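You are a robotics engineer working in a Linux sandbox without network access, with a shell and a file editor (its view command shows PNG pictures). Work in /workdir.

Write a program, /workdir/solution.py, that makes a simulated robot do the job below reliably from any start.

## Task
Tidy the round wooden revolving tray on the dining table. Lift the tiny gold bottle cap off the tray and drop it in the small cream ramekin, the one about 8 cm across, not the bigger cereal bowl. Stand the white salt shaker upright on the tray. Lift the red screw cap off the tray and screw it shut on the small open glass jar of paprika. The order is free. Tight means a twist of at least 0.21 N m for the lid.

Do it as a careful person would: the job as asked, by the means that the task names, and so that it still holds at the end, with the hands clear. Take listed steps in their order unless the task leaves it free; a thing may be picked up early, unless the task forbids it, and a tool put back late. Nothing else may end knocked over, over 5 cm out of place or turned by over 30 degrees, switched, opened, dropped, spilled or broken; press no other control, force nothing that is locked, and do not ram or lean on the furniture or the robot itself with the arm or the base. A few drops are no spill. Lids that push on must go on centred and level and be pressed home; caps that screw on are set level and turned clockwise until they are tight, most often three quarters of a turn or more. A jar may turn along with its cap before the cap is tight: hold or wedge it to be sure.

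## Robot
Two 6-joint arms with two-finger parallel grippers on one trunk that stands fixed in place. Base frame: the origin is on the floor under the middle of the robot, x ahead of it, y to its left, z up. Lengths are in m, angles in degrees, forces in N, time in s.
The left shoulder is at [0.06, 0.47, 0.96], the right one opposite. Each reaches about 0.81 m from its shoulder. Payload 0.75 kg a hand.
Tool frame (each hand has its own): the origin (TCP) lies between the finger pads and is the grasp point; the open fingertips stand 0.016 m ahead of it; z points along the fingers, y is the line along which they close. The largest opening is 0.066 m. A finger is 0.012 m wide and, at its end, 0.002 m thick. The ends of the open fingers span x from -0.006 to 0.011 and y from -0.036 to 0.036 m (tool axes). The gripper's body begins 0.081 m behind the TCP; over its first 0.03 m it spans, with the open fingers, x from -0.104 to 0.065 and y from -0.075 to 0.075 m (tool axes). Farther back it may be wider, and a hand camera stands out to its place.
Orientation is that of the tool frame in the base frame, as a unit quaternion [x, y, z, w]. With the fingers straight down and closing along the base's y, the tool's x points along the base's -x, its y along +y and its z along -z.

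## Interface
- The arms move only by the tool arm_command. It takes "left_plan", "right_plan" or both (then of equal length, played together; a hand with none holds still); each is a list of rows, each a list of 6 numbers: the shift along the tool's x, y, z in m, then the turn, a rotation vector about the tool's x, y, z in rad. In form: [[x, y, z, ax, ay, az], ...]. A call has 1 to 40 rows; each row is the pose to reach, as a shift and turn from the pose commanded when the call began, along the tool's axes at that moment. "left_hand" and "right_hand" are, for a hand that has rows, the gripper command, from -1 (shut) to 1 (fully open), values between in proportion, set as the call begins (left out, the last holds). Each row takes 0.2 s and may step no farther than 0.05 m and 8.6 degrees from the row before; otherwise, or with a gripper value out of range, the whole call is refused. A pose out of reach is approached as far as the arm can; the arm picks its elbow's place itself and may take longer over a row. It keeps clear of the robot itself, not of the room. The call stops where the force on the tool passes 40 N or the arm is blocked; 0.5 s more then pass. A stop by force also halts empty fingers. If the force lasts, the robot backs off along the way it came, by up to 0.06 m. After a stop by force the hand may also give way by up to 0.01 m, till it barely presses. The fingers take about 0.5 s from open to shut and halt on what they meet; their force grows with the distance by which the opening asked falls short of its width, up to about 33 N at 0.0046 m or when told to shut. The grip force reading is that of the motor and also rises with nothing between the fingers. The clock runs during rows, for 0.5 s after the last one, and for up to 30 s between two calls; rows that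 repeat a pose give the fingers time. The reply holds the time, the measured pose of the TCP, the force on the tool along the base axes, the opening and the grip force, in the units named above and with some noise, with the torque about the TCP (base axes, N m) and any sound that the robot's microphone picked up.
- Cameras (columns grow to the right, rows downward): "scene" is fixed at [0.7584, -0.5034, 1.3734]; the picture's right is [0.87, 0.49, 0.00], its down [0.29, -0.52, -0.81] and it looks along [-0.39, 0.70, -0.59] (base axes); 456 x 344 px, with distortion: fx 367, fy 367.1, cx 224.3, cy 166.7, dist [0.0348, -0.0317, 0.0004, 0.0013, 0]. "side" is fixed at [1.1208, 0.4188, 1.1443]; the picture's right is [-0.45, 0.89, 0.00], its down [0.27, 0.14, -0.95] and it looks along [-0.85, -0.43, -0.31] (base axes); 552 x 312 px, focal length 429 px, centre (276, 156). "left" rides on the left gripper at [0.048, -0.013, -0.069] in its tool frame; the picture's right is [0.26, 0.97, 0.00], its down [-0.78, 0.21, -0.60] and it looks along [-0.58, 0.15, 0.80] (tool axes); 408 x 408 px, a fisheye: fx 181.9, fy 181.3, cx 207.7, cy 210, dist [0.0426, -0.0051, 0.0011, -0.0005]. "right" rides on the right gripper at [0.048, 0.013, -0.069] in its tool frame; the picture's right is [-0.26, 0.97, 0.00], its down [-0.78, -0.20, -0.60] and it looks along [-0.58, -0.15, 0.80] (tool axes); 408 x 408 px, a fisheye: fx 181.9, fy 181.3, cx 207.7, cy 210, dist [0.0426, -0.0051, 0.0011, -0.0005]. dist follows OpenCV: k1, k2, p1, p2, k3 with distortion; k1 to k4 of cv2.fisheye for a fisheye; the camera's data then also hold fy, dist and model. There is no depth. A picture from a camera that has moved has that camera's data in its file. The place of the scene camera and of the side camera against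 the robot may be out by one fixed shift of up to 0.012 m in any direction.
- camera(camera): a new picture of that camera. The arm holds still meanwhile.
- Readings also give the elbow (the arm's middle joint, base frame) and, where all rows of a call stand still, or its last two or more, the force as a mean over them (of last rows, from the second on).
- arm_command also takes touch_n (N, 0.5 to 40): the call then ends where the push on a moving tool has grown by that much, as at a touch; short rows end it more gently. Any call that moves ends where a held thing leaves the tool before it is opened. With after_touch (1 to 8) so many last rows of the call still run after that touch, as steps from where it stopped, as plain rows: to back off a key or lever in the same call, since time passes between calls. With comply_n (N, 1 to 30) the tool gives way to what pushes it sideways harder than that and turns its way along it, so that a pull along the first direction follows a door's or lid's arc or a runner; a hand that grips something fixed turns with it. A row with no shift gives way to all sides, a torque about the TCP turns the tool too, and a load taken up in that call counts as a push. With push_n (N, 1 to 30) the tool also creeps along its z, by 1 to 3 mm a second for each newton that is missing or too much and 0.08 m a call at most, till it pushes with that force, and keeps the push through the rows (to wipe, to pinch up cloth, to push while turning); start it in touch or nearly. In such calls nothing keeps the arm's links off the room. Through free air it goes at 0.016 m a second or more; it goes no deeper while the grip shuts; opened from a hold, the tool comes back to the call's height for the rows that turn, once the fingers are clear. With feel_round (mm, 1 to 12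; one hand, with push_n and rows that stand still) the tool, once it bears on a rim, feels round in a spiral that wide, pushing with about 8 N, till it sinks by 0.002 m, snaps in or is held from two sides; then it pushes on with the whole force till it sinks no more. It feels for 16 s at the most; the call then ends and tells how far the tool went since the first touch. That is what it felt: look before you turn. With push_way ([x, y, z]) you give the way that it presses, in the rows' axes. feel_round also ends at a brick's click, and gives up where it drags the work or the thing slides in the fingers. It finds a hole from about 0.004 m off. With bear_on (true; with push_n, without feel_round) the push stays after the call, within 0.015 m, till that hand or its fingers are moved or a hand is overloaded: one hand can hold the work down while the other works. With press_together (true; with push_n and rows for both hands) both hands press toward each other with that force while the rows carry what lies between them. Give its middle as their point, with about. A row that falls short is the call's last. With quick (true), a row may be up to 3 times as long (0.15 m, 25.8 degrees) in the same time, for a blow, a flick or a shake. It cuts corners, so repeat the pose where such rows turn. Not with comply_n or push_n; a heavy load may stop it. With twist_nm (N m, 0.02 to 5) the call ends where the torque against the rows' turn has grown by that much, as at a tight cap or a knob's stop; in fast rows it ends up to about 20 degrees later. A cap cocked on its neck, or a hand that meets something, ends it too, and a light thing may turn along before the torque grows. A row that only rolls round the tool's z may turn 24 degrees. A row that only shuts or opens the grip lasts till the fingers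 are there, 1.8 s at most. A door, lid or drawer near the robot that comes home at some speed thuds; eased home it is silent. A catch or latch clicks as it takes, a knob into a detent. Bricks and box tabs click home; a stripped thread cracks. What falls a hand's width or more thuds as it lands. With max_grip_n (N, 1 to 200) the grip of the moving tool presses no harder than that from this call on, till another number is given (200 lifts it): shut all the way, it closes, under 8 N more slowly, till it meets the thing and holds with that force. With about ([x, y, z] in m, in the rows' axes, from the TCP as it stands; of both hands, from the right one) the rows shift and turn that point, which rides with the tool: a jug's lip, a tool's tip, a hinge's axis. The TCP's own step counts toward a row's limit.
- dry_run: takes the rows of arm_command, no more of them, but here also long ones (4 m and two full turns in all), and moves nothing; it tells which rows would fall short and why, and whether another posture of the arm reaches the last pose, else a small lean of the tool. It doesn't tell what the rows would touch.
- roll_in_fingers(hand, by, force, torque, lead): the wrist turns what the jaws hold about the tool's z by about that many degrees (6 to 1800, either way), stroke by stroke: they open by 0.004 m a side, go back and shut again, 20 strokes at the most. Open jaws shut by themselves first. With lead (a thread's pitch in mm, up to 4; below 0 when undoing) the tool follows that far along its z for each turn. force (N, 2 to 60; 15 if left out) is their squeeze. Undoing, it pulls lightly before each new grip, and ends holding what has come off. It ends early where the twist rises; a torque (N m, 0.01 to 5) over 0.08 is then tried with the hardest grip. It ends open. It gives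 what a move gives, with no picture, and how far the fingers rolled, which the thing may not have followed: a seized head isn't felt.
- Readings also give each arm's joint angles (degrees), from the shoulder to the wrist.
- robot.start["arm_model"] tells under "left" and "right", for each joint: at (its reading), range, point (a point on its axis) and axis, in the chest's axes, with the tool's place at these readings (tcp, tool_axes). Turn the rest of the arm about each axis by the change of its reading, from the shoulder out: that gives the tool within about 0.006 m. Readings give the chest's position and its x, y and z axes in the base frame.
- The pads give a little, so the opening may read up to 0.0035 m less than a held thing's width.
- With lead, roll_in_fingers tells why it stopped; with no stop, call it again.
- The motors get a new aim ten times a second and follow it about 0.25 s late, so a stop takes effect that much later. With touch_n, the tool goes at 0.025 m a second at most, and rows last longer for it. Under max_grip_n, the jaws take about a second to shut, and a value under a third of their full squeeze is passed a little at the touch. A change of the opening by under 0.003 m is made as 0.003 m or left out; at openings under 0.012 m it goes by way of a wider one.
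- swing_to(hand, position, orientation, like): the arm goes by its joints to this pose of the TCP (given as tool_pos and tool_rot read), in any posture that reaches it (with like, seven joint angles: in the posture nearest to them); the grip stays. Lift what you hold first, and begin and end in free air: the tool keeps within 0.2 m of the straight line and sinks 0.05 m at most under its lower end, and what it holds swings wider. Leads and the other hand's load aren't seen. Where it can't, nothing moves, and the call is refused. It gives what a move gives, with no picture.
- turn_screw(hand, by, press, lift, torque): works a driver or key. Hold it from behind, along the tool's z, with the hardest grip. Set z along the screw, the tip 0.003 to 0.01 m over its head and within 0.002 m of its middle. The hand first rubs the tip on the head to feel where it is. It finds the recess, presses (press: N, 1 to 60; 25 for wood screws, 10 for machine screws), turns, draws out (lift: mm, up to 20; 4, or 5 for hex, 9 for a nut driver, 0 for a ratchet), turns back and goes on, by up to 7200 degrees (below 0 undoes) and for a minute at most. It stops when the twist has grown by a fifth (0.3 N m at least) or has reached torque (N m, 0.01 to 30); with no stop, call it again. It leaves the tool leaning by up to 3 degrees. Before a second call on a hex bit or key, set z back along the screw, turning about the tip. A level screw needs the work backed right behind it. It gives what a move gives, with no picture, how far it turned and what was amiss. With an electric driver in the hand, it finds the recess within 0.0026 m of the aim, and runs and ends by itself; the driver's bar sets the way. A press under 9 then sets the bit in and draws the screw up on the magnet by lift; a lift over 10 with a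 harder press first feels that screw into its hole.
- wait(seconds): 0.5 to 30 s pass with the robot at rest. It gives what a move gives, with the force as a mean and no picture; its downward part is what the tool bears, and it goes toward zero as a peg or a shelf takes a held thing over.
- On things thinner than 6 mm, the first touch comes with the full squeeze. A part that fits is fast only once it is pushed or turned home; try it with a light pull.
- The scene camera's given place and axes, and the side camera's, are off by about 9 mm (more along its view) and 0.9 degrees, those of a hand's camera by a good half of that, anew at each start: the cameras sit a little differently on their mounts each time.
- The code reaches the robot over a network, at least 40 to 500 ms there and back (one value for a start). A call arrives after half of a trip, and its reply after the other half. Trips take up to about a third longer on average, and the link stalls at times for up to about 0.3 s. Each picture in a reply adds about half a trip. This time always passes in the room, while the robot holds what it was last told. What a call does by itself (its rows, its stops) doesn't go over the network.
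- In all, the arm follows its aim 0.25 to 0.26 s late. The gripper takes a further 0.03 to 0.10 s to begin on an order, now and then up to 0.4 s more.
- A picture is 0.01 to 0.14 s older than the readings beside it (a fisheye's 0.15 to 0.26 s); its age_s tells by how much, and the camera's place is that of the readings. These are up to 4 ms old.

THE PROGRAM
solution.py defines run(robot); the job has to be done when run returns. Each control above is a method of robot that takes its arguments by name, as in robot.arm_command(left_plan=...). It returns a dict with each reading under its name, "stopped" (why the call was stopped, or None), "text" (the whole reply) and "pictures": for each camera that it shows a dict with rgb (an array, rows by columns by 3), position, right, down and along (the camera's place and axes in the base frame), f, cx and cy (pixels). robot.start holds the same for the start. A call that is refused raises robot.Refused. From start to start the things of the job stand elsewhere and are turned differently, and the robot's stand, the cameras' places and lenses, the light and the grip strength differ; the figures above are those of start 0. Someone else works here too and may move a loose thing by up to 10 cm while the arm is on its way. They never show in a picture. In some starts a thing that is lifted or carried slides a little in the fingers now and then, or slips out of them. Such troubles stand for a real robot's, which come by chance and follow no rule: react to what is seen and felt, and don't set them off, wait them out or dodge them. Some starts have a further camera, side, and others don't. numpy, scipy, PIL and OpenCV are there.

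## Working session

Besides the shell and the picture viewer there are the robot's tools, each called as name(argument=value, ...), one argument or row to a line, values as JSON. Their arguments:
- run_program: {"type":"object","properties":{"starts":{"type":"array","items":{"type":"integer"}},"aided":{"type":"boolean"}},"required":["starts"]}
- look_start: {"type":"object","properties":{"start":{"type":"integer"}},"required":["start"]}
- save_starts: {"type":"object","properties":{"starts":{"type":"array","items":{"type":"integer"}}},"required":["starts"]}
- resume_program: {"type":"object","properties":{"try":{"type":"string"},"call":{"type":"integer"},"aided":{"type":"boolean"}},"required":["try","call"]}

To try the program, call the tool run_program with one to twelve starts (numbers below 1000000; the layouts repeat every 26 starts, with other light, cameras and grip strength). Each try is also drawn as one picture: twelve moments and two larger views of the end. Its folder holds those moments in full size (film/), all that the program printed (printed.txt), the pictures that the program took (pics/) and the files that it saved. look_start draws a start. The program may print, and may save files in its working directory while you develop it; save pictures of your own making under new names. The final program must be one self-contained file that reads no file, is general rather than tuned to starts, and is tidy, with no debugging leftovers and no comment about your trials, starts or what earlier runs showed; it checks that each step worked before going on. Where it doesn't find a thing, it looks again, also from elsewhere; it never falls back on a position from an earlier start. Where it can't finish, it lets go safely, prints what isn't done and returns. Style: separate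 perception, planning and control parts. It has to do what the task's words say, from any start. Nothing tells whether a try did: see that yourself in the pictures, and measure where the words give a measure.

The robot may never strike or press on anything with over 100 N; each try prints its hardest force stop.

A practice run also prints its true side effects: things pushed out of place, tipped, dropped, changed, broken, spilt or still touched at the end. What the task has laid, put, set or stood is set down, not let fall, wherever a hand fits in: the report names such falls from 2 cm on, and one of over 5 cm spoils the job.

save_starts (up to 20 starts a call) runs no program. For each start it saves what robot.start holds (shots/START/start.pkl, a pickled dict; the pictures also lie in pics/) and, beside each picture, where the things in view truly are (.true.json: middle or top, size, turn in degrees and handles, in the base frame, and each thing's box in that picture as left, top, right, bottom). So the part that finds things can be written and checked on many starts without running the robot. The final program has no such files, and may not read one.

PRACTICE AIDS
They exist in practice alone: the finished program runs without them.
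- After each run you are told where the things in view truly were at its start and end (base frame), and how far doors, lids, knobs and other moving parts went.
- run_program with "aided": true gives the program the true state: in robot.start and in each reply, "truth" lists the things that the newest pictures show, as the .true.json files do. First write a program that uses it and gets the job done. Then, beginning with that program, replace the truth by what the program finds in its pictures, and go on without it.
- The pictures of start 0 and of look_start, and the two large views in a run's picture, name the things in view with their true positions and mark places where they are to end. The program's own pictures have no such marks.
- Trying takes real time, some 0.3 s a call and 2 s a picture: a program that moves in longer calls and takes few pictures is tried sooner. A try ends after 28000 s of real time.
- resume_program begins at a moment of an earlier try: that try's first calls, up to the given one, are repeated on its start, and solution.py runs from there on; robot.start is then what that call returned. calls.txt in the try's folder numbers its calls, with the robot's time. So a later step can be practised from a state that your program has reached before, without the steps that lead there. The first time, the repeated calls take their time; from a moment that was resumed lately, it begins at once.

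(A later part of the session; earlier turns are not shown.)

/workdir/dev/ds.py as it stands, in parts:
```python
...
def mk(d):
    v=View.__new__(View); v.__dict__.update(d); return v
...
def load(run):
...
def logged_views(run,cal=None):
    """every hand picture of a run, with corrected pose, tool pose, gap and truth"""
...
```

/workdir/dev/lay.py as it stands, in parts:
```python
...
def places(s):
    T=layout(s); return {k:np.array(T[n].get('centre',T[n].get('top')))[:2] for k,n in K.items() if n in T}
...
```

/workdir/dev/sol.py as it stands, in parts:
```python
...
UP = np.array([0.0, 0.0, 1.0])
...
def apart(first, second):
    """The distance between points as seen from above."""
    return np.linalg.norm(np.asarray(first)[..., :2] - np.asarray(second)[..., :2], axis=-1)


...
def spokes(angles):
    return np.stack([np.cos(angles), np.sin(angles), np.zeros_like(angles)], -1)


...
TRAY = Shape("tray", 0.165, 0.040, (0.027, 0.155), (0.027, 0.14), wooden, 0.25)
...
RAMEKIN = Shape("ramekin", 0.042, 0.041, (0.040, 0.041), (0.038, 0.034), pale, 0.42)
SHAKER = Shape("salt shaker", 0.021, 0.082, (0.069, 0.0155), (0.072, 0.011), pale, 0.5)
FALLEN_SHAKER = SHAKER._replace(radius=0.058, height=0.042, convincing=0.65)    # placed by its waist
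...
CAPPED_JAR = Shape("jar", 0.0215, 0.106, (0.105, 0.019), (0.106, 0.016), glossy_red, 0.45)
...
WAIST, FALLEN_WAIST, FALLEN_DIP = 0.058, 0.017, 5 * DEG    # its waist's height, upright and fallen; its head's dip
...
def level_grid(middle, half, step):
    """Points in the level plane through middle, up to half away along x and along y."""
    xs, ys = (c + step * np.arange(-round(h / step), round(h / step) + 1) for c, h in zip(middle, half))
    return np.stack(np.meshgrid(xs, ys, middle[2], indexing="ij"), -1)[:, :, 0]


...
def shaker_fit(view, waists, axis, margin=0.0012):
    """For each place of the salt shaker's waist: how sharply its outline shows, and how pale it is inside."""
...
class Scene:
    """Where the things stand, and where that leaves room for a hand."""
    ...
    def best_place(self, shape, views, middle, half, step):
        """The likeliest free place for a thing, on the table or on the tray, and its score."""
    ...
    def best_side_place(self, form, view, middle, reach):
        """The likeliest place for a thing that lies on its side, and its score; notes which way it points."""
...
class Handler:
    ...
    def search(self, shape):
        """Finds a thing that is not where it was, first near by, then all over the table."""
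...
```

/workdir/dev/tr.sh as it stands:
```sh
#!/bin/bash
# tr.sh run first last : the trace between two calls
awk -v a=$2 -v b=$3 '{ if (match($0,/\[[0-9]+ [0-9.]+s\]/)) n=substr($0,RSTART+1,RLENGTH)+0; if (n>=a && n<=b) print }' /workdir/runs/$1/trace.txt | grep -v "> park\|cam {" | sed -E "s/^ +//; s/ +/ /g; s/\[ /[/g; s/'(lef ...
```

```bash
cd /workdir; sed -n 200,420p dev/src/e_plan.py
```

```text
    bite = BITES[shape]
    return hand_pose(arm, place + bite.height * UP, tilt, yaw, lean) @ make_pose(np.negative(bite.point))


# The red cap's way onto the neck: its tilt in degrees, and how far its low edge is outside the neck and below the rim.
HOOK = ((20, 0.0035, 0.0035), (20, 0.0, 0.0035), (20, -0.0035, 0.0035), (13, -0.0035, 0.0045),
        (6, -0.0035, 0.0055), (0, -0.0035, 0.007), (0, -0.001, 0.008))


def hooking_poses(arm, seat, mouth):
    """Poses that tilt the red cap, draw its low edge against the neck and level it; in seat it lies on the rim."""
    across = unit(np.cross(seat[:3, 1], UP))
    ways = [[make_pose(-outside * ahead - depth * UP)
             @ swivel(mouth - JAR.edge[1] * ahead, tilt * DEG * np.cross(ahead, UP)) @ seat
             for tilt, outside, depth in HOOK] for ahead in (across, -across)]
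    return min(ways, key=lambda way: abs(np.linalg.norm(wrist_from_shoulder(arm, way[0])) - 0.35))


def screwing_pose(arm, jar, yaw):
    """The pose in which the fingertips stand either side of the red cap on the jar."""
    return hand_pose(arm, jar + (CAPPED_JAR.height - 0.013 + FINGERTIPS) * UP, 0, yaw)


def screwing_stroke(arm, jar, holder):
    """The first and last yaw of a long clockwise roll over the jar that keeps clear of the holding hand."""
    yaws = np.arange(160, -161, -10) * DEG
    points = hand_points(holder)
    room = hand_room(arm, [screwing_pose(arm, jar, yaw) for yaw in yaws], SCREW_GAP, points[points[:, 2] > 0.12])
    spans = [(first, last) for first, last in itertools.combinations(range(len(yaws)), 2) if last - first >= 6]
    first, last = max(spans, key=lambda span: np.ptp(span) ** 0.5 * (min(0.02, *room[span[0]:span[1] + 1]) - 0.004))
    return yaws[first], yaws[last]


class Load(NamedTuple):
    """A thing in the hand."""

    shape: Shape
    origin: np.ndarray   # where it stood
    tilt: float          # the hand's tilt at which it is upright
    bends: tuple         # how the wrist was bent when it was taken
    hang: float          # how far its foot lies below the TCP
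    foot: np.ndarray     # its foot's pose in the tool frame

    @classmethod
    def of(cls, arm, pose, shape, place):
        """The thing that stands at place while the hand holds it in pose."""
        return cls(shape, place, stance(arm, pose)[3], wrist_bends(arm, pose), pose[2, 3] - place[2],
                   inverse(pose) @ make_pose(place))


class Choice(NamedTuple):
    """A pose for an arm, with what else the plan has settled."""

    cost: float
    arm: object
    pose: np.ndarray
    detail: object = None
    gap: float = FULL_GAP    # how far the fingers open for a grip


def cheapest(choices):
    return min((choice for choice in choices if choice), key=lambda choice: choice.cost, default=None)


def tight_spot(room):
    """The cost of having little room, in the measure of degrees of tilt."""
    return np.where(room > 0.001, 3000 * np.maximum(0.012 - room, 0), np.inf)


class Scene:
    """Where the things stand, and where that leaves room for a hand."""

    MIDDLE, HALF = np.array([0.52, -0.05, 0.0]), (0.36, 0.6)    # the part of the table that the arms can reach
    PLANK_FRONT, PLANK_TOP = 0.178, 0.085                       # what the arms stand on
    HOLD_HEIGHT = 0.067                                         # where the second hand takes the jar

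    def __init__(self):
        self.places = {}
        self.guesses = {}                        # by name, where to look first for things whose places are in doubt
        self.standing_room = np.zeros((0, 3))    # places on the table top, well away from its edges
        self.headings = {}                       # where the axes of things that lie on their sides point
        self.ruled_out = []                      # where a thing that is being looked for has proved not to be
        self.plank = np.array([(self.PLANK_FRONT, y, self.PLANK_TOP - below)
                               for y in np.arange(-0.6, 0.6, 0.01) for below in (0, 0.025)])

    def others(self, shape):
        """The things other than this one and the tray, each with its place."""
        return [(other, place) for other, place in self.places.items() if other.name not in (shape.name, TRAY.name)]

    def lose(self, shape, guess):
        self.guesses[shape.name] = np.r_[guess[:2], self.ground(guess)]
        self.places = {other: place for other, place in self.places.items() if other.name != shape.name}

    def put(self, shape, place):
        self.lose(shape, place)
        self.places[shape] = place

    def last_seen(self, shape):
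        return self.places.get(shape, self.guesses.get(shape.name))

    def ground(self, points):
        return TRAY_FLOOR * (apart(points, self.places[TRAY]) < TRAY.radius)

    def best_place(self, shape, views, middle, half, step):
        """The likeliest free place for a thing, on the table or on the tray, and its score."""
        best, tray = (None, 0.0), self.places.get(TRAY)
        areas = [(middle * (1, 1, 0), half)]
        if shape is not TRAY:
            areas.append((tray + TRAY_FLOOR * UP, (TRAY.radius,) * 2))
        for centre, extent in areas:
            grid, scores = score_places(shape if len(views) == 1 else from_afar(shape), views, centre, extent, step)
            scores[(np.abs(grid - middle)[..., :2] > half).any(-1)] = 0
            if shape is not TRAY:
                inside = apart(grid, tray) < TRAY.edge[1] - shape.edge[1] + 0.005
                scores[~inside if centre[2] else apart(grid, tray) < TRAY.radius] = 0
                for other, place in self.others(shape):
                    scores[apart(grid, place) < other.radius] = 0
            for place in self.ruled_out if len(views) > 1 else ():
                scores[apart(grid, place) < 0.04] = 0
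            if scores.max() > best[1]:
                best = grid.reshape(-1, 3)[scores.argmax()], scores.max()
        return best

    def ramekin_moved(self, view, near):
        """Whether a picture shows that the ramekin, which stood near a place, has been moved; notes where to."""
        place = self.places.get(RAMEKIN)
        if place is None or apart(place, near) > 0.16:
            return False
        seen, score = self.best_place(RAMEKIN, [view], place, (0.11, 0.11), 0.001)
        if score < RAMEKIN.convincing or apart(seen, place) < 0.015:
            return False
        self.put(RAMEKIN, seen)
        return True

    def likeliest(self, shape, view, middle, reach):
        """The form, place and score with which one picture shows a thing near middle; the shaker may stand or lie."""
        if shape is EDGEWISE_CAP:
            return shape, *self.best_side_place(shape, view, middle, reach)
        if shape.name != SHAKER.name:
            return shape, *self.best_place(shape, [view], middle, (reach, reach), 0.001)
        standing = self.best_place(SHAKER, [view], middle, (reach, reach), 0.001)
        lying = self.best_side_place(FALLEN_SHAKER, view, middle, reach)
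        lies = lying[1] > max(standing[1], 0.88 * FALLEN_SHAKER.convincing)
        return (FALLEN_SHAKER, *lying) if lies else (SHAKER, *standing)

    def best_side_place(self, form, view, middle, reach):
        """The likeliest place for a thing that lies on its side, and its score; notes which way it points."""
        places = level_grid(middle * (1, 1, 0), (reach, reach), ON_SIDE[form][1]).reshape(-1, 3)
        places[:, 2] = self.ground(places)
        rgb, clear = view.sample(places[None] + FALLEN_WAIST * UP)
        off_rim = np.abs(apart(places, self.places[TRAY]) - (TRAY.radius + TRAY.edge[1]) / 2) > 0.012
        free = [apart(places, place) > other.radius for other, place in self.others(form)]
        places = places[np.all(free + [off_rim, (form.tint(rgb) * clear)[0] > 0.5], axis=0)]
        if not len(places):
            return None, 0.0
        score, place, self.headings[form] = best_on_side(form, view, places)
        return place, score

    def fallen_hints(self, views):
        """The few likeliest places for the fallen salt shaker in pictures from all over the table."""
        found = [self.best_side_place(FALLEN_SHAKER, view, view.eye, 0.25) for view in views]
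        found.sort(key=lambda fit: -fit[1])
        return [place for place, score in found[:3] if score > 0.8 * FALLEN_SHAKER.convincing]

    # ---- room and ways ----

    def _obstacles(self, arm, without):
        points = [circle(self.places[TRAY] + TRAY.height * UP, radius) for radius in (TRAY.edge[1], TRAY.radius)]
        for shape, place in self.others(without):
            points += [circle(place + share * shape.height * UP, shape.radius) for share in (0.6, 1.0)]
            points += [circle(place, radius) for radius in np.arange(0.003, 0.7 * shape.radius, 0.006)]
        points += [circle(arm.shoulder + z * UP, 0.06) for z in (-0.08, -0.04, 0.0, 0.04)]
        return np.vstack(points + [self.plank])

    def room(self, arm, poses, gap=FULL_GAP, without=TRAY, load=None):
        """For each pose, how far the hand and its load stay from all else; the fingertips may meet the ground."""
        poses, points = np.array(poses), self._obstacles(arm, without)
        points = points[apart(points, poses[:, None, :3, 3]).min(0) < 0.25]
        corners = np.array([point for box in hand_boxes(arm, gap)[4:] for point in itertools.product(*box.T)])
        corners = corners @ poses[:, :3, :3].transpose(0, 2, 1) + poses[:, None, :3, 3]
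        rooms = [(corners[..., 2] - self.ground(corners)).min(1)]
        if len(points):
            rooms.append(hand_room(arm, poses, gap, points))
        if len(points) and load:
            offsets = points - poses[:, None, :3, 3]
            beside = np.linalg.norm(offsets[..., :2], axis=-1) - load.shape.radius
            rooms.append(np.maximum(beside, -offsets[..., 2] - load.hang).min(1))
        if load:
            rooms.append(poses[:, 2, 3] - load.hang - self.ground(poses[:, :3, 3]))
        return np.min(rooms, axis=0)

    def berth(self, shape, spots):
        """How far a thing on the table would stand from all else at each of spots."""
        gaps = [apart(spots, place) - other.radius for other, place in self.places.items() if other.name != shape.name]
        return np.min(gaps + [spots[:, 0] - self.PLANK_FRONT], axis=0) - shape.radius

    def route(self, arm, goal):
        """A clear way with one summit, from above the hand to above or below goal; a load is kept low."""
        poses = [arm.pose] + arc(arm, arm.pose, goal, 0.01)
        places = np.array([pose[:3, 3] for pose in poses])
        heights = np.full(len(poses), min(places[[0, -1], 2])) if arm.load else places[:, 2].copy()

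        def lifted(indices):
            return [within_reach(arm, raised(poses[k], heights[k] - places[k, 2])) for k in indices]

        blocked = np.arange(len(poses))
        while len(blocked):
            room = self.room(arm, lifted(blocked), arm.gap, load=arm.load)
            blocked = blocked[(room < 0.02) & (heights[blocked] < 0.25)]
            heights[blocked] += 0.005
        heights = (heights - np.maximum(apart(places[:, None], places) - 0.015, 0)).max(1)
        heights = np.minimum(np.maximum.accumulate(heights), np.maximum.accumulate(heights[::-1])[::-1])
        return lifted(range(len(poses)))

    # ---- grips ----

    def graded(self, arm, shape, choices, sideways=False, gap=None):
        """The choices for a grip that the arm can take with its wrist bent down or sideways; little room costs."""
        choices = [choice for choice in choices
                   if easy(arm, choice.pose) and wrist_bends(arm, choice.pose)[sideways] > LEAST_BEND]
        if not choices:
```

```bash
cd /workdir; rm -f /tmp/v1.png; cat > /tmp/see.py <<'E'
import sys; sys.path.insert(0,'/workdir/dev')
from ds import *
V=logged_views(sys.argv[1]); want=[int(x) for x in sys.argv[2:]]
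ims=[v.rgb for v in V if v.call in want]
while len(ims)%3: ims.append(ims[0]*0)
im=np.vstack([np.hstack(ims[i:i+3]) for i in range(0,len(ims),3)])
cv2.imwrite('/tmp/v1.png',im[...,::-1])
E
python /tmp/see.py 051_start239 86 92 95 97 141 144
```

```text
(no output)
```

View /tmp/v1.png

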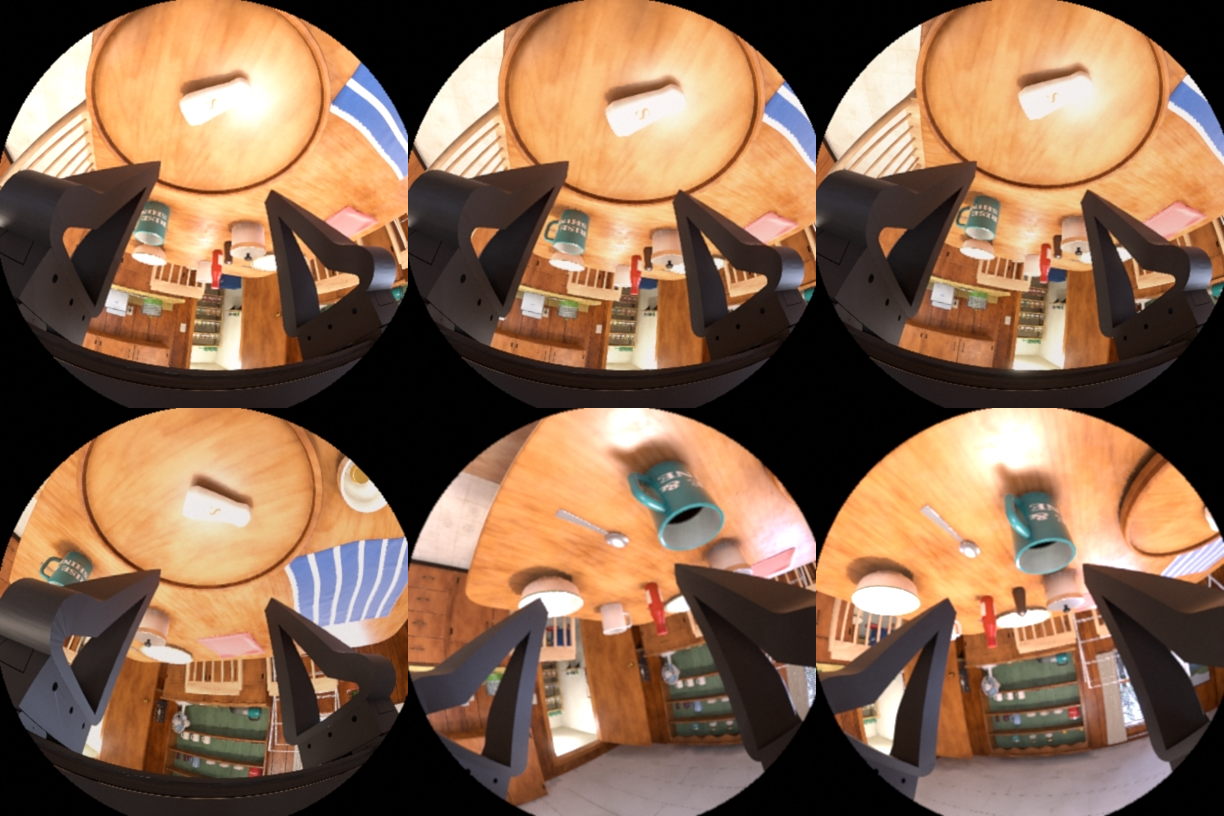

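```bash
cd /workdir; dev/tr.sh 051_start239 83 146 150 | grep "best_place(salt\|best_side\|look_round\|survey"; echo; echo survey scores of true standing shakers; grep -h "best_place(salt shaker)" -m1 runs/04[1-8]_*/trace.txt runs/03[4-7]_*/trace.txt 2>/dev/null | sed -E 's/.*\] ([0-9.]+)\).*/\1/' | sort -n | tr '\n' ' '; ls /tmp/shkviews.pkl
```

```text
= best_place(salt shaker) -> ([548. 70. 27.] 0.523) err [-15. -13.]
= best_side_place(salt shaker [555.7 91. 27. ] 0.160) -> ([563.7 92. 27. ] 0.506)
TROUBLE in look_round(salt shaker): the salt shaker has come upright
> look_round(tray)
= look_round -> True
= best_place(salt shaker) -> ([543. 68. 27.] 0.504) err [-20. -15.]
= best_side_place(salt shaker [548. 70. 27.] 0.125) -> ([563. 99. 27.] 0.624)
> look_round(salt shaker)
= best_place(salt shaker) -> ([546. 67. 27.] 0.474) err [-17. -16.]
= best_side_place(salt shaker [548. 70. 27.] 0.160) -> ([563. 100. 27.] 0.579)
= best_place(salt shaker) -> ([543. 60. 27.] 0.385) err [-20. -23.]
= best_side_place(salt shaker [548. 70. 27.] 0.160) -> ([561. 100. 27.] 0.598)
= best_place(salt shaker) -> ([551. 78. 27.] 0.567) err [-12. -5.]
= best_side_place(salt shaker [548. 70. 27.] 0.160) -> ([562. 98. 27.] 0.579)
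= look_round -> False
> survey_shots()
= survey_shots -> .
= best_place(salt shaker) -> ([836. -270. 0.] 0.251) err [273. -353.]
> look_round(salt shaker)
= best_place(salt shaker) -> ([698. -259. 0.] 0.465) err [135. -342.]
= best_side_place(salt shaker [836. -270. 0.] 0.160) -> ([868. -122. 0.] 0.410)
= best_place(salt shaker) -> ([830. -270. 0.] 0.394) err [267. -353.]
= best_side_place(salt shaker [836. -270. 0.] 0.160) -> ([865. -110. 0.] 0.384)
= look_round -> True
> look_round(tray)

survey scores of true standing shakers
0.275 0.337 0.363 0.445 0.447 0.474 0.488 0.505 0.517 0.521 0.534 0.536 0.549 0.554 0.559 0.560 0.570 0.576 0.585 0.586 0.588 0.597 0.604 0.620 0.624 0.633 0.649 0.649 0.651 0.651 0.660 0.660 0.662 0.663 0.663 0.669 0.670 0.671 0.674 0.681 0.681 0.683 0.690 0.693 0.696 0.698 0.699 0.702 0.705 0.707 0.710 0.716 0.724 0.725 0.726 0.727 0.728 0.735 0.743 0.747 0.749 0.750 0.752 0.754 0.761 0.774 0.775 0.778 0.778 0.780 0.781 0.783 0.786 0.787 0.794 0.802 /tmp/shkviews.pkl
```

```bash
cd /workdir; cat > /tmp/hint.py <<'E'
import sys; sys.path.insert(0,'/workdir/dev')
from ds import *
import time
V=logged_views('051_start239')
S=Scene(); S.places[TRAY]=np.array([0.586,0.05,0]); S.places[RAMEKIN]=np.array([0.437,0.229,0]); S.places[CAPPED_JAR]=np.array([0.341,0.204,0])
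for v in V:
    if 103<=v.call<=139:
        p,s=S.best_side_place(FALLEN_SHAKER,v,v.eye,0.25); print(v.call,v.side,p,round(s,2))
E
time python /tmp/hint.py
```

```text
104 left [0.49 0.38 0.  ] 0.44
105 right [ 0.27 -0.07  0.  ] 0.47
107 left [0.56 0.09 0.03] 0.6
108 right [ 0.53 -0.09  0.03] 0.45
110 left [0.19 0.14 0.  ] 0.44
111 right [ 0.45 -0.39  0.  ] 0.52
113 left [0.61 0.23 0.  ] 0.47
114 right [ 0.54 -0.47  0.  ] 0.65
116 left [0.56 0.1  0.03] 0.59
117 right [ 0.8  -0.15  0.  ] 0.39
119 left [0.44 0.19 0.  ] 0.4
120 right [ 0.58 -0.56  0.  ] 0.52
122 left [0.48 0.22 0.  ] 0.42
123 right [ 0.45 -0.44  0.  ] 0.49
125 left [0.47 0.2  0.  ] 0.48
126 right [ 0.44 -0.46  0.  ] 0.45
128 left [0.44 0.38 0.  ] 0.41
129 right [ 0.44 -0.45  0.  ] 0.45
131 left [0.56 0.1  0.03] 0.64
133 left [ 0.37 -0.11  0.  ] 0.56
136 right [0.56 0.1  0.03] 0.64
138 right [ 0.37 -0.16  0.  ] 0.51
real	0m27.439s
user	0m24.060s
sys	0m4.424s
```

```bash
cd /workdir; cat > /tmp/evshk2.py <<'E'
import sys; sys.path.insert(0,'/workdir/dev')
from ds import *
O=pickle.load(open('/tmp/shkviews.pkl','rb')); R=[]
print(len(O), O[0].keys())
for o in O: o['v']=mk(o['view'])
for run,calls,kind in (('051_start239',(86,92,95,97,100),'lying'),('051_start239',(141,144),'absent')):
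    for v in logged_views(run):
        if v.call in calls:
            O.append(dict(v=v,tray=np.array([0.586,0.05,0]),P={},below=np.array([0.55,0.08,0.027]) if kind=='lying' else np.array([0.83,-0.27,0]),c=np.array([0.563,0.083,0]) if kind=='lying' else None,kind=kind,run=run,call=v.call))
part=int(sys.argv[1])
for o in O[part::2]:
    v=o['v']; S=Scene(); S.places[TRAY]=o['tray']
    for k,sh in (('ramekin',RAMEKIN),('spice jar',CAPPED_JAR)):
        if k in o['P']: S.places[sh]=o['P'][k]
    sp,ss=S.best_place(SHAKER,[v],o['below'],(0.14,0.14),0.001); lp,ls=S.best_side_place(FALLEN_SHAKER,v,o['below'],0.14)
    so=0
    if sp is not None:
        sharp,inside=shaker_fit(v,level_grid(sp+WAIST*UP,(0.004,0.004),0.001).reshape(-1,3),UP); so=(sharp*np.sqrt(inside)).max()
    e=None if lp is None or o['c'] is None else apart(lp-0.017*spokes(np.array(S.headings[FALLEN_SHAKER])),o['c'])
    es=None if sp is None or o['c'] is None else apart(sp,o['c'])
    R.append((o['kind'],o['run'],o['call'],round(float(ss),2),round(float(so),2),round(float(ls),2),e and round(1000*e),es and round(1000*es)))
pickle.dump(R,open(f'/tmp/evshk2_{part}.pkl','wb'))
E
time (python /tmp/evshk2.py 0 & python /tmp/evshk2.py 1; wait)
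cat > /tmp/evshk3.py <<'E'
import pickle,numpy as np
R=sum((pickle.load(open(f'/tmp/evshk2_{p}.pkl','rb')) for p in (0,1)),[])
for c in ('standing','lying','absent'):
    X=[r for r in R if r[0]==c]; print(c,len(X))
    for k,n in ((3,'circle'),(4,'outline'),(5,'lying')): print('  ',n,np.percentile([r[k] for r in X],[0,1,5,25,50,75,95,99,100]).round(2))
    print('   lying-outline',np.percentile([r[5]-r[4] for r in X],[0,1,5,25,50,75,95,99,100]).round(2))
    print('   lying-circle',np.percentile([r[5]-r[3] for r in X],[0,1,5,25,50,75,95,99,100]).round(2))
print([r[1:] for r in R if r[1].startswith('051')])
print('standing odd',[r[1:] for r in R if r[0]=='standing' and (r[4]<0.5 or r[5]>r[4]-0.03)])
print('absent odd',[r[1:] for r in R if r[0]=='absent' and (r[3]>0.3)])
E
python /tmp/evshk3.py
```

```text
339 dict_keys(['run', 'call', 'view', 'kind', 'c', 'tray', 'below', 'P'])
339 dict_keys(['run', 'call', 'view', 'kind', 'c', 'tray', 'below', 'P'])
standing 98
   circle [0.33 0.53 0.65 0.76 0.82 0.84 0.86 0.87 0.87]
   outline [0.31 0.38 0.43 0.5  0.56 0.61 0.65 0.68 0.69]
   lying [0.29 0.29 0.32 0.36 0.42 0.48 0.54 0.55 0.57]
   lying-outline [-0.36 -0.34 -0.3  -0.17 -0.11 -0.07 -0.01  0.    0.07]
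   lying-circle [-0.55 -0.54 -0.51 -0.44 -0.38 -0.31 -0.2  -0.07  0.05]
lying 143
   circle [0.24 0.31 0.33 0.4  0.48 0.52 0.6  0.64 0.7 ]
   outline [0.11 0.11 0.12 0.37 0.45 0.55 0.64 0.67 0.68]
   lying [0.43 0.52 0.58 0.68 0.75 0.79 0.84 0.86 0.87]
   lying-outline [0.01 0.05 0.08 0.19 0.28 0.37 0.47 0.63 0.66]
   lying-circle [-0.02 -0.    0.09  0.21  0.27  0.33  0.42  0.44  0.45]
absent 105
   circle [0.   0.   0.07 0.24 0.3  0.34 0.42 0.47 0.48]
   outline [0.   0.   0.14 0.24 0.32 0.38 0.47 0.49 0.49]
   lying [0.18 0.25 0.38 0.44 0.48 0.52 0.6  0.63 0.64]
   lying-outline [-0.01  0.01  0.05  0.1   0.15  0.21  0.3   0.61  0.64]
   lying-circle [-0.05 -0.03  0.05  0.14  0.19  0.22  0.33  0.61  0.64]
[('051_start239', 92, 0.5, 0.46, 0.62, 1, 25), ('051_start239', 97, 0.38, 0.33, 0.6, 1, 30), ('051_start239', 141, 0.46, 0.34, 0.41, None, None), ('051_start239', 86, 0.52, 0.38, 0.51, 8, 20), ('051_start239', 95, 0.47, 0.43, 0.58, 0, 23), ('051_start239', 100, 0.57, 0.36, 0.6, 1, 13), ('051_start239', 144, 0.4, 0.15, 0.37, None, None)]
standing odd [('026_start11', 171, 0.33, 0.31, 0.38, 37, 86), ('033_start135', 221, 0.76, 0.43, 0.4, 29, 4), ('033_start138', 188, 0.83, 0.48, 0.45, 19, 8), ('034_start171', 227, 0.84, 0.47, 0.38, 23, 8), ('034_start171', 250, 0.86, 0.39, 0.39, 21, 5), ('034_start171', 280, 0.75, 0.47, 0.33, 36, 5), ('036_start176', 257, 0.74, 0.48, 0.32, 35, 4), ('037_start180', 192, 0.63, 0.46, 0.33, 31, 3), ('037_start181', 120, 0.79, 0.49, 0.46, 17, 3), ('040_start195', 234, 0.67, 0.46, 0.35, 26, 1), ('040_start195', 303, 0.83, 0.56, 0.54, 138, 2), ('041_start208', 269, 0.84, 0.47, 0.44, 21, 8), ('045_start226', 211, 0.81, 0.55, 0.55, 16, 2), ('048_start11', 260, 0.77, 0.46, 0.41, 23, 9), ('048_start235', 264, 0.79, 0.47, 0.38, 26, 7), ('026_start11',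 152, 0.78, 0.44, 0.39, 69, 13), ('033_start138', 185, 0.84, 0.48, 0.43, 23, 8), ('034_start162', 267, 0.65, 0.47, 0.4, 26, 10), ('034_start171', 253, 0.86, 0.39, 0.39, 15, 5), ('036_start176', 259, 0.76, 0.46, 0.33, 34, 4), ('036_start178', 196, 0.81, 0.46, 0.36, 34, 7), ('037_start176', 215, 0.76, 0.47, 0.32, 31, 4), ('037_start180', 195, 0.58, 0.43, 0.37, 180, 2), ('037_start180', 258, 0.54, 0.38, 0.37, 174, 2), ('040_start195', 211, 0.74, 0.44, 0.39, 26, 2), ('040_start195', 237, 0.71, 0.44, 0.4, 25, 1), ('040_start195', 300, 0.8, 0.52, 0.51, 137, 2)]
absent odd [('026_start17', 82, 0.34, 0.31, 0.41, 533, 450), ('032_start119', 95, 0.48, 0.26, 0.46, 394, 421), ('033_start135', 109, 0.34, 0.17, 0.45, 395, 505), ('041_start205', 89, 0.33, 0.23, 0.48, 509, 533), ('041_start208', 235, 0.31, 0.24, 0.41, 516, 531), ('044_start216', 196, 0.32, 0.35, 0.48, 575, 471), ('048_start11', 124, 0.41, 0.27, 0.46, 382, 328), ('048_start11', 155, 0.37, 0.47, 0.52, 458, 361), ('048_start11', 199, 0.34, 0.31, 0.47, 414, 424), ('048_start11', 253, 0.37, 0.29, 0.47, 495, 519), ('048_start11', 338, 0.4, 0.37, 0.54, 605, 611), ('048_start11', 357, 0.32, 0.32, 0.6, 544, 584), ('048_start11', 363, 0.47, 0.49, 0.55, 537, 587), ('048_start11', 432, 0.38, 0.35, 0.57, 535, 416), ('048_start11', 465, 0.36, 0.4, 0.5, 525, 459), ('048_start11', 498, 0.33, 0.45, 0.54, 530, 525), ('048_start11', 503, 0.36, 0.36, 0.46, 533, 472), ('048_start11', 518, 0.32, 0.42, 0.54, 591, 578), ('048_start11', 531, 0.33, 0.47, 0.62, 542, 549), ('048_start11', 602, 0.35, 0.46, 0.52, 539, 531), ('048_start11', 613, 0.36, 0.42, 0.53, 538, 517), ('048_start11', 654, 0.35, 0.45, 0.59, 551, 546), ('048_start11', 661, 0.32, 0.42, 0.49, 553, 550), ('048_start11', 729, 0.44, 0.38, 0.54, 521, 473), ('048_start239', 40, 0.43, 0.34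, 0.5, 293, 276), ('051_start239', 141, 0.46, 0.34, 0.41, None, None), ('027_start22', 161, 0.4, 0.31, 0.61, 456, 483), ('033_start155', 151, 0.4, 0.37, 0.38, 452, 338), ('034_start171', 222, 0.33, 0.32, 0.44, 388, 420), ('048_start11', 139, 0.39, 0.49, 0.53, 471, 361), ('048_start11', 321, 0.35, 0.26, 0.49, 651, 577), ('048_start11', 340, 0.36, 0.45, 0.54, 531, 526), ('048_start11', 361, 0.31, 0.28, 0.48, 605, 619), ('048_start11', 389, 0.33, 0.4, 0.55, 585, 593), ('048_start11', 413, 0.4, 0.36, 0.53, 604, 610), ('048_start11', 448, 0.33, 0.3, 0.53, 526, 394), ('048_start11', 472, 0.35, 0.42, 0.55, 585, 593), ('048_start11', 501, 0.42, 0.49, 0.59, 554, 548), ('048_start11', 508, 0.31, 0.41, 0.52, 494, 466), ('048_start11', 527, 0.32, 0.32, 0.5, 475, 477), ('048_start11', 545, 0.31, 0.41, 0.48, 554, 551), ('048_start11', 555, 0.34, 0.26, 0.52, 454, 468), ('048_start11', 659, 0.34, 0.45, 0.63, 541, 549), ('048_start11', 698, 0.36, 0.44, 0.58, 586, 591), ('048_start11', 724, 0.33, 0.45, 0.52, 531, 524), ('048_start11', 732, 0.32, 0.37, 0.53, 514, 491), ('048_start11', 750, 0.31, 0.33, 0.46, 607, 609), ('048_start239', 143, 0.36, 0.18, 0.43, 389, 503), ('051_start239', 144, 0.4, 0.15, 0.37, None, None)]
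real	1m41.864s
user	3m15.526s
sys	0m2.171s
```

```bash
cd /workdir; cat > /tmp/sc.py <<'E'
import glob,re,numpy as np
for name in ('salt shaker',):
    R=[]
    for f in sorted(glob.glob('runs/0[2-4]*/trace.txt')):
        L=open(f).read().split('\n')
        for i,l in enumerate(L):
            m=re.search(r'best_place\(%s\) -> \(\[(.*)\] ([\d.]+)\) err \[(.*)\]'%name,l)
            if m and i+1<len(L) and 'best_side_place' in L[i+1]:
                e=np.hypot(*map(float,m[3].split())); ls=re.search(r'([\d.]+)\)$',L[i+1])
                if e<12: R.append((float(m[2]),float(ls[1]) if ls else 0,f.split('/')[1],i))
    R.sort(); print(len(R),np.percentile([r[0] for r in R],[0,1,2,5,25,50])); print(R[:40])
E
python /tmp/sc.py; sed -n 420,660p dev/src/e_plan.py
```

```text
64 [0.543   0.55812 0.56882 0.5905  0.781   0.8155 ]
[(0.543, 0.425, '045_start180', 482), (0.567, 0.429, '045_start180', 314), (0.574, 0.337, '045_start211', 303), (0.574, 0.439, '048_start11', 466), (0.684, 0.362, '045_start192', 395), (0.726, 0.441, '045_start180', 281), (0.731, 0.47, '045_start180', 426), (0.732, 0.371, '049_start232', 267), (0.749, 0.36, '045_start228', 515), (0.758, 0.517, '045_start176', 392), (0.76, 0.444, '045_start226', 344), (0.761, 0.559, '045_start228', 408), (0.766, 0.466, '045_start180', 438), (0.769, 0.379, '048_start11', 409), (0.77, 0.489, '045_start166', 350), (0.772, 0.466, '045_start192', 352), (0.784, 0.475, '045_start176', 360), (0.785, 0.387, '045_start229', 701), (0.791, 0.506, '048_start234', 329), (0.792, 0.35, '048_start229', 442), (0.794, 0.322, '045_start176', 443), (0.794, 0.366, '048_start237', 304), (0.795, 0.371, '048_start235', 396), (0.796, 0.476, '048_start234', 324), (0.804, 0.434, '048_start11', 473), (0.805, 0.513, '048_start234', 320), (0.806, 0.43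, '048_start229', 399), (0.806, 0.503, '048_start238', 324), (0.809, 0.522, '045_start215', 292), (0.809, 0.526, '045_start226', 300), (0.811, 0.42, '048_start233', 397), (0.813, 0.331, '045_start211', 346), (0.818, 0.405, '045_start228', 460), (0.819, 0.47, '045_start229', 657), (0.821, 0.373, '048_start1010', 448), (0.822, 0.351, '048_start231', 416), (0.824, 0.373, '048_start238', 367), (0.825, 0.496, '048_start232', 281), (0.825, 0.523, '045_start226', 356), (0.826, 0.382, '045_start230', 424)]
        if not choices:
            return []
        gap = gap or BITES[shape].gap
        ways = [(choice.pose, raised(choice.pose, 0.03), backed(arm, choice.pose, 0.04)) for choice in choices]
        rooms = [self.room(arm, poses, gap, shape) for poses in zip(*ways)]
        return [choice._replace(cost=choice.cost + cost + 10 * sideways, gap=gap)
                for choice, cost in zip(choices, tight_spot(np.min(rooms, axis=0))) if np.isfinite(cost)]

    def grip(self, arm, shape, place, tilt, sideways=False):
        """The best pose with this tilt for taking or leaving a thing at place."""
        choices = [Choice((tilt + 0.05 * abs(yaw)) / DEG, arm, grip_pose(arm, shape, place, tilt, yaw))
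                   for yaw in yaws_at(tilt)]
        return cheapest(self.graded(arm, shape, choices, sideways))

    def transfer(self, arm, shape, place, goals, most_tilt):
        """The best grip from which a thing can be left upright at one of goals, the detail; the first is the best."""
        choices = []
        for tilt, sideways in itertools.product(tilts_to(most_tilt), (False, True)):
            if choices and tilt / DEG > cheapest(choices).cost:
                break
            take = self.grip(arm, shape, place, tilt, sideways=sideways)
            for rank, goal in enumerate(goals if take else ()):
                leave = self.grip(arm, shape, goal, tilt, sideways=sideways)
                if leave:
                    choices.append(take._replace(cost=take.cost + leave.cost - tilt / DEG + 5 * rank, detail=goal))
        return cheapest(choices)

    def leave(self, arm, place):
        """The best pose for leaving the held thing upright at place, with the wrist still bent as it was."""
        load = arm.load
        return cheapest(self.grip(arm, load.shape, place, load.tilt, sideways=sideways)
                        for sideways in (False, True) if load.bends[sideways] > 0.8 * LEAST_BEND)

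    def free_spots(self, arms, shape):
        """Free places for a thing on the tray and the table, those that all the arms reach best first."""
        tray = self.places[TRAY]
        floor = level_grid(tray + TRAY_FLOOR * UP, (0.12, 0.12), 0.02).reshape(-1, 3)
        table = self.standing_room[::5]
        spots = np.vstack([floor[apart(floor, tray) < 0.125], table[apart(table, tray) > TRAY.radius + 0.05]])
        gaps = [apart(spots, place) - other.radius for other, place in self.others(shape)]
        spots = spots[np.min(gaps + [spots[:, 0] - self.PLANK_FRONT - 0.04], axis=0) > 0.06]
        return spots[np.argsort(np.max([apart(spots, arm.shoulder) for arm in arms], axis=0))]

    def drop(self, arm):
        """The best pose for letting the bottle cap go in the ramekin's mouth."""
        choices = []
        for tilt, height in itertools.product(tilts_to(75)[::2], np.arange(0.025, 0.08, 0.008)):
            for sideways in (False, True):
                if not choices or tilt / DEG + 800 * height < cheapest(choices).cost:
                    choice = self.grip(arm, CAP, self.places[RAMEKIN] + height * UP, tilt, sideways)
                    choices += [choice._replace(cost=choice.cost + 800 * height)] if choice else []
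        return cheapest(choices)

    def overlook(self, arm, place, seat):
        """A pose much like seat, but with the hand's camera straight above the jar at place."""
        towards = hand_pose(arm, place)[:3, :3]
        rotations = [seat[:3, :3]] + [towards @ turn([0, -tilt, 0]) @ turn(roll * DEG * UP)
                                      for tilt in tilts_to(45) for roll in range(-120, 121, 10)]
        for rotation in sorted(rotations, key=lambda rotation: -np.trace(seat[:3, :3].T @ rotation)):
            pose = make_pose(place + (JAR.height + 0.105) * UP - rotation @ arm.eye, rotation)
            if -0.1 < -rotation[2, 0] < 0.22 and easy(arm, pose) and self.room(arm, [pose], SCREW_GAP)[0] > 0.008:
                return pose
        return None

    def lid_transfer(self, arm, place, most_tilt):
        """The best grip on the red cap at place from which the arm can sight the jar and set the cap on it."""
        jar = self.places[JAR] + 0.006 * spokes(heading(arm.shoulder, self.places[JAR]))
        choice = self.transfer(arm, LID, place, [jar + JAR.height * UP], most_tilt)
        return choice if choice and self.overlook(arm, jar, choice.pose) is not None else None

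    # ---- the fallen salt shaker ----

    def fallen_grip(self, arm, place, towards, tilt, skews=(0,), alongs=(0,)):
        """The best grip on the fallen shaker, facing its head or askew of that, at its waist or along from there."""
        axis, skin, choices = fallen_axis(towards), fallen_skin(place, towards), []
        for skew, along, lean in itertools.product(skews, alongs, np.arange(-24, 25, 8)):
            yaw = wrap(towards + skew * DEG - heading(arm.shoulder, place))
            pose = grip_pose(arm, FALLEN_SHAKER, place + along * axis, tilt, yaw, lean * DEG)
            if abs(yaw) < 155 * DEG and easy(arm, pose):
                cost = 0.3 * abs(tilt) / DEG + abs(lean) + 2 * min(abs(skew), abs(skew - 180)) + 400 * abs(along)
                choices.append(Choice(cost, arm, pose))

        def straddling(gap):
            rooms = [hand_room(arm, [backed(arm, choice.pose, distance) for choice in choices], gap, skin)
                     for distance in (0.0, 0.012)]
            return [choice._replace(cost=choice.cost + cost / 2)
                    for choice, cost in zip(choices, tight_spot(np.min(rooms, axis=0)))
                    if np.isfinite(cost) and lowest_tip(choice.pose, gap) > place[2] + 0.001]

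        return cheapest(choice for gap in (0.039, 0.048, 0.057, FULL_GAP) if choices
                        for choice in self.graded(arm, FALLEN_SHAKER, straddling(gap), gap=gap))

    def rescue(self, arms, taker, place):
        """The best grip of taker on the fallen shaker; the detail is its next form, place and grip, on the tray.

        A hand that leans over its head can stand it up by tilting. Else it is laid where one of arms gets at it so.
        """
        middle, towards = self.places[TRAY] + TRAY_FLOOR * UP, self.headings[FALLEN_SHAKER]
        spots = sorted(level_grid(middle, (0.08, 0.08), 0.04).reshape(-1, 3), key=lambda spot: apart(spot, middle))[:13]
        for other, taken in self.others(SHAKER):
            spots = [spot for spot in spots if apart(spot, taken) > 0.07 + other.radius]

        @functools.cache
        def stands(arm, tilt):
            return [(spot, leave) for spot in spots for sideways in (False, True)
                    if (leave := self.grip(arm, SHAKER, spot, tilt + 90 * DEG + FALLEN_DIP, sideways))]

        def allowed(take):
            return wrist_allows(take.arm, raised(take.pose, 0.06), take.detail[2])

        def righting(arm, place, towards):
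            takes = {tilt: self.fallen_grip(arm, place, towards, tilt) for tilt in np.arange(-35, -19, 5) * DEG}
            choices = [take._replace(cost=take.cost + leave.cost + 200 * apart(spot, middle),
                                     detail=(SHAKER, spot, leave.pose))
                       for tilt, take in takes.items() if take for spot, leave in stands(arm, tilt)]
            return next(filter(allowed, sorted(choices, key=lambda choice: choice.cost)), None)

        @functools.cache
        def promising(index, laid):
            return all(any(righting(arm, spots[index], laid + error * DEG) for arm in arms) for error in (0, -12, 12))

        def layings(take):
            facing = heading((0, 0), take.pose[:3, 1]) - np.pi / 2
            aligned = towards + wrap(2 * (facing - towards)) / 2    # the closing fingers turn it their way
            leaves = [Choice(take.cost + 100 * min(apart(spot, arm.shoulder) for arm in arms), taker,
                             make_pose(spot - place) @ swivel(place, (laid - aligned) * UP) @ take.pose, (index, laid))
                      for index, spot in enumerate(spots) for laid in np.arange(0, 360, 20) * DEG]
            return [(leave, take._replace(cost=500 + leave.cost,
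                                          detail=(FALLEN_SHAKER, spots[leave.detail[0]], leave.pose)))
                    for leave in self.graded(taker, FALLEN_SHAKER, leaves, gap=take.gap)
                    if abs(stance(taker, leave.pose)[4]) < 155 * DEG]

        def shunt():
            takes = [self.fallen_grip(taker, place, towards, tilt, flip + np.arange(-33, 34, 11), (0.012, 0, -0.022, -0.044))
                     for flip in (0, 180) for tilt in np.array([-30, -15, 0, 20, 35, 42, 47, 51, 54, 57]) * DEG]
            pairs = sorted((pair for take in takes if take for pair in layings(take)), key=lambda pair: pair[0].cost)
            good = (take for leave, take in pairs if promising(*leave.detail))
            rest = (take._replace(cost=take.cost + 200) for _, take in pairs)
            return next(filter(allowed, itertools.chain(good, rest)), None)

        return righting(taker, place, towards) or shunt()

    # ---- the jar ----

    def jar_way(self, start, end):
        """The roomiest way for the jar from start to end, round the tray, if it has room enough."""
        tray, length = self.places[TRAY], apart(start, end)
        share = np.linspace(0, 1, int(length / 0.008) + 2)
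        towards = spokes(heading(tray, start) + share * wrap(heading(tray, end) - heading(tray, start)))
        distance = apart(tray, start) + share * (apart(tray, end) - apart(tray, start))
        ways = [tray + towards * (distance + bulge * length * np.sin(np.pi * share))[:, None]
                for bulge in (0, 0.07, -0.07, 0.15, -0.15)]
        near_ends = np.maximum(0.012 - 0.3 * length * np.minimum(share, 1 - share), 0)
        rooms = [min((self.berth(JAR, way) + near_ends).min(), 0.018) for way in ways]
        return ways[np.argmax(rooms)] if max(rooms) > 0.007 else None

    def shift(self, arm, start, end):
        """The best grip for moving the jar from start to end without turning it."""
        way, choices = self.jar_way(start, end), []
        for tilt in tilts_to(39) if way is not None else ():
            if choices and tilt / DEG > cheapest(choices).cost:
                break
            for yaw in yaws_at(tilt)[np.abs(yaws_at(tilt)) < 95 * DEG]:
                take = grip_pose(arm, CAPPED_JAR, start, tilt, yaw)
                poses = [make_pose(point - start) @ take for point in way]
                if all(easy(arm, pose) and wrist_bends(arm, pose)[0] > LEAST_BEND for pose in poses):
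                    room = self.room(arm, poses, without=CAPPED_JAR).min()
                    choices.append(Choice((tilt + 0.05 * abs(yaw)) / DEG + tight_spot(room + 0.004), arm, take))
        return cheapest(choice for choice in choices if np.isfinite(choice.cost))

    def hold(self, arm, jar):
        """The best pose for holding the jar from the side while it stands on the table; a level, deep hold is best."""
        poses, costs = [], []
        for tilt, yaw, short in itertools.product((85, 82), range(-50, 51, 5), (0, 0.004)):
            pose = hand_pose(arm, jar + self.HOLD_HEIGHT * UP, tilt * DEG, yaw * DEG) @ make_pose(-short * UP)
            if easy(arm, pose):
                poses.append(pose)
                costs.append(2.5 * (85 - tilt) + 0.1 * abs(yaw) + 2000 * short
                             + 1000 * max(0.012 - spare_reach(arm, pose), 0))
        if not poses:
            return None
        rooms = [self.room(arm, [backed(arm, pose, distance) for pose in poses], HOLD_GAP, CAPPED_JAR)
                 for distance in (0.0, 0.03)]
        rooms.append(hand_room(arm, poses, HOLD_GAP, self.plank - arm.reading_error(poses[np.argmin(costs)])))
        costs += tight_spot(np.min(rooms, axis=0))
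        return Choice(costs.min(), arm, poses[costs.argmin()]) if np.isfinite(costs.min()) else None

    def station(self, arms, patience):
        """The best hold of the jar that lets the other hand screw from straight above.

        The detail is the place to which the jar must first be moved, if any; patience is the cost of moving it at all.
        """
        jar, best = self.places[CAPPED_JAR], None
        spots = self.standing_room[self.berth(JAR, self.standing_room) > 0.011]
        for spot in [None] + sorted(spots, key=lambda spot: apart(spot, jar)):
            place, spare, cost = (jar, 0.0, 0.0) if spot is None else (spot, 0.004, patience + 100 * apart(spot, jar))
            if best and cost > best.cost:
                break
            for arm, holder in itertools.permutations(arms):
                hold = spare_reach(arm, raised(screwing_pose(arm, place, 0), 0.01)) > spare and self.hold(holder, place)
                if hold and not (best and cost + hold.cost > best.cost):
                    if spot is None or any(self.shift(mover, jar, spot) for mover in arms):
                        best = hold._replace(cost=cost + hold.cost, detail=spot)
        return best

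    # ---- strokes with the shut fingertips ----

    def cap_stroke(self, form, arm, place):
        """The best pose for pressing on the bottle cap; the detail is a way that topples it or draws it clear."""
        top = place + form.height * UP
        if form is EDGEWISE_CAP:
            tips, ends = [top], place + np.outer((0.024, -0.024), spokes(self.headings[form]))
        else:
            tips, ends = [top, *(top + 0.006 * spokes(np.arange(0, 360, 60) * DEG))], self.free_spots([arm], form)
        stances = [(tilt, yaw, lean) for tilt in np.arange(-36, 49, 12) * DEG for yaw in yaws_at(tilt)[::4]
                   for lean in (0, 18 * DEG, -18 * DEG)]
        choices = [Choice(np.abs(angles) @ (1, 0.05, 1) / DEG + 2000 * apart(tip, top), arm,
                          pressing_pose(arm, tip, *angles)) for tip in tips for angles in stances]
        press = cheapest(self.graded(arm, form, choices, gap=SHUT_GAP))
        for end in sorted(ends[ends[:, 2] == place[2]], key=lambda end: apart(end, place))[:40] if press else ():
            poses = line(press.pose, make_pose(end - place) @ press.pose, 0.006)
            berths = self.berth(form, np.linspace(place, end, 20))
            if (berths.min() > min(berths[0], 0) - 0.001 and easy(arm, poses[-1])
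                    and self.room(arm, poses, SHUT_GAP, form).min() > 0.001):
                return press._replace(detail=poses)
        return None

    def tray_stroke(self, arm, angle):
        """The poses in which the shut fingertips, pressed on the tray, take it round anticlockwise by angle."""
        tray, parts = self.places[TRAY] + TRAY_FLOOR * UP, np.linspace(0, angle, int(abs(angle) / (8 * DEG)) + 2)
        riders = [circle(place + shape.height * UP, share * shape.radius)
                  for shape, place in self.others(TRAY) if place[2] > 0 for share in (0.3, 1.0)]
        for radius, tilt, first in itertools.product((0.09, 0.115), tilts_to(33), np.arange(0, 360, 10) * DEG):
            poses = [pressing_pose(arm, tip, tilt) for tip in tray + radius * spokes(first + parts)]
            if all(easy(arm, pose) for pose in poses):
                riding = [swivel(tray, -part * UP) @ pose for part, pose in zip(parts, poses)]
                if all(hand_room(arm, riding, SHUT_GAP, rider).min() > 0.025 for rider in riders):
                    return Choice(tilt / DEG, arm, poses[0], poses[1:])
        return None
```

```bash
cd /workdir; cat > /tmp/sc2.py <<'E'
import glob,re,numpy as np,collections
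R=collections.defaultdict(list)
for f in sorted(glob.glob('runs/0[2-5]*/trace.txt')):
    L=open(f).read().split('\n'); depth=None
    for i,l in enumerate(L):
        ind=len(l)-len(l.lstrip())
        if '> look_round' in l: depth=ind; continue
        if '= look_round' in l or 'TROUBLE' in l: depth=None
        m=re.search(r'best_place\((.*?)\) -> \(\[(.*)\] ([\d.]+)\) err \[(.*)\]',l)
        if m and depth is not None:
            e=np.hypot(*map(float,m[4].split()))
            if e<14: R[m[1]].append((float(m[3]),f.split('/')[1]))
for k,v in R.items(): v.sort(); print(k,len(v),np.percentile([r[0] for r in v],[0,2,5,25,50]).round(2),v[:6])
E
python /tmp/sc2.py
```

```text
salt shaker 113 [0.54 0.58 0.66 0.75 0.82] [(0.54, '037_start180'), (0.543, '045_start180'), (0.567, '051_start239'), (0.61, '041_start211'), (0.627, '037_start180'), (0.646, '040_start197')]
capped jar 47 [0.69 0.72 0.74 0.75 0.78] [(0.69, '033_start149'), (0.72, '026_start19'), (0.736, '026_start17'), (0.736, '034_start162'), (0.737, '031_start10'), (0.738, '031_start2')]
ramekin 175 [0.19 0.19 0.2  0.55 0.6 ] [(0.188, '031_start23'), (0.191, '031_start23'), (0.193, '031_start23'), (0.194, '031_start23'), (0.195, '031_start23'), (0.196, '031_start23')]
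bottle cap 114 [0.14 0.16 0.18 0.23 0.35] [(0.135, '044_start212'), (0.154, '044_start224'), (0.163, '044_start224'), (0.167, '044_start224'), (0.173, '044_start224'), (0.174, '044_start224')]
tray 172 [0.08 0.29 0.31 0.38 0.43] [(0.077, '048_start1010'), (0.255, '048_start1010'), (0.288, '040_start192'), (0.289, '045_start192'), (0.302, '048_start239'), (0.306, '051_start239')]
jar 52 [0.15 0.17 0.18 0.73 0.78] [(0.149, '039_start192'), (0.17, '039_start192'), (0.184, '039_start192'), (0.185, '039_start192'), (0.692, '045_start180'), (0.709, '048_start234')]
```

```bash
cd /workdir; cat >> /tmp/sc2.py <<'E'
d=collections.defaultdict(list)
for s,r in R['bottle cap']: d[r].append(s)
for r in sorted(d): print(r,np.round(d[r],2))
d=collections.defaultdict(list)
for s,r in R['ramekin']: d[r].append(s)
print([(r,min(v),len(v)) for r,v in d.items() if min(v)<0.48])
E
python /tmp/sc2.py | tail -n +7
```

```text
032_start118 [0.56]
034_start173 [0.74 0.74 0.75]
039_start192 [0.27]
040_start197 [0.5]
041_start204 [0.54 0.71]
041_start208 [0.68]
041_start215 [0.22 0.3  0.3  0.3  0.3  0.31 0.36 0.64]
042_start216 [0.55 0.66 0.75 0.75]
043_start222 [0.72]
044_start211 [0.53 0.53 0.54 0.54 0.54 0.55 0.56 0.56]
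044_start212 [0.14 0.64 0.66 0.68]
044_start216 [0.51 0.69 0.69]
044_start217 [0.59 0.66 0.68]
044_start222 [0.64 0.68 0.71]
044_start224 [0.15 0.16 0.17 0.17 0.17 0.18 0.19 0.19 0.19 0.19 0.19 0.2  0.2  0.2
 0.2  0.21 0.21 0.21 0.21 0.21 0.21 0.22 0.22 0.22 0.22 0.22 0.23 0.23
 0.23 0.27 0.28 0.3  0.32 0.32 0.32 0.33 0.33 0.33 0.33 0.34 0.34 0.34
 0.34 0.34 0.34 0.34 0.34 0.35 0.35 0.35 0.35 0.35 0.35 0.35 0.35 0.35
 0.36 0.36 0.36 0.37 0.37 0.37 0.37 0.37 0.38 0.38 0.38 0.39 0.4  0.61]
048_start231 [0.66]
[('031_start23', 0.188, 21), ('027_start22', 0.323, 1), ('033_start133', 0.325, 6), ('031_start2', 0.36, 1), ('027_start17', 0.374, 1), ('032_start119', 0.399, 1), ('031_start6', 0.415, 1), ('031_start10', 0.44, 1), ('027_start10', 0.446, 1), ('044_start222', 0.454, 4), ('027_start1', 0.474, 1)]
```

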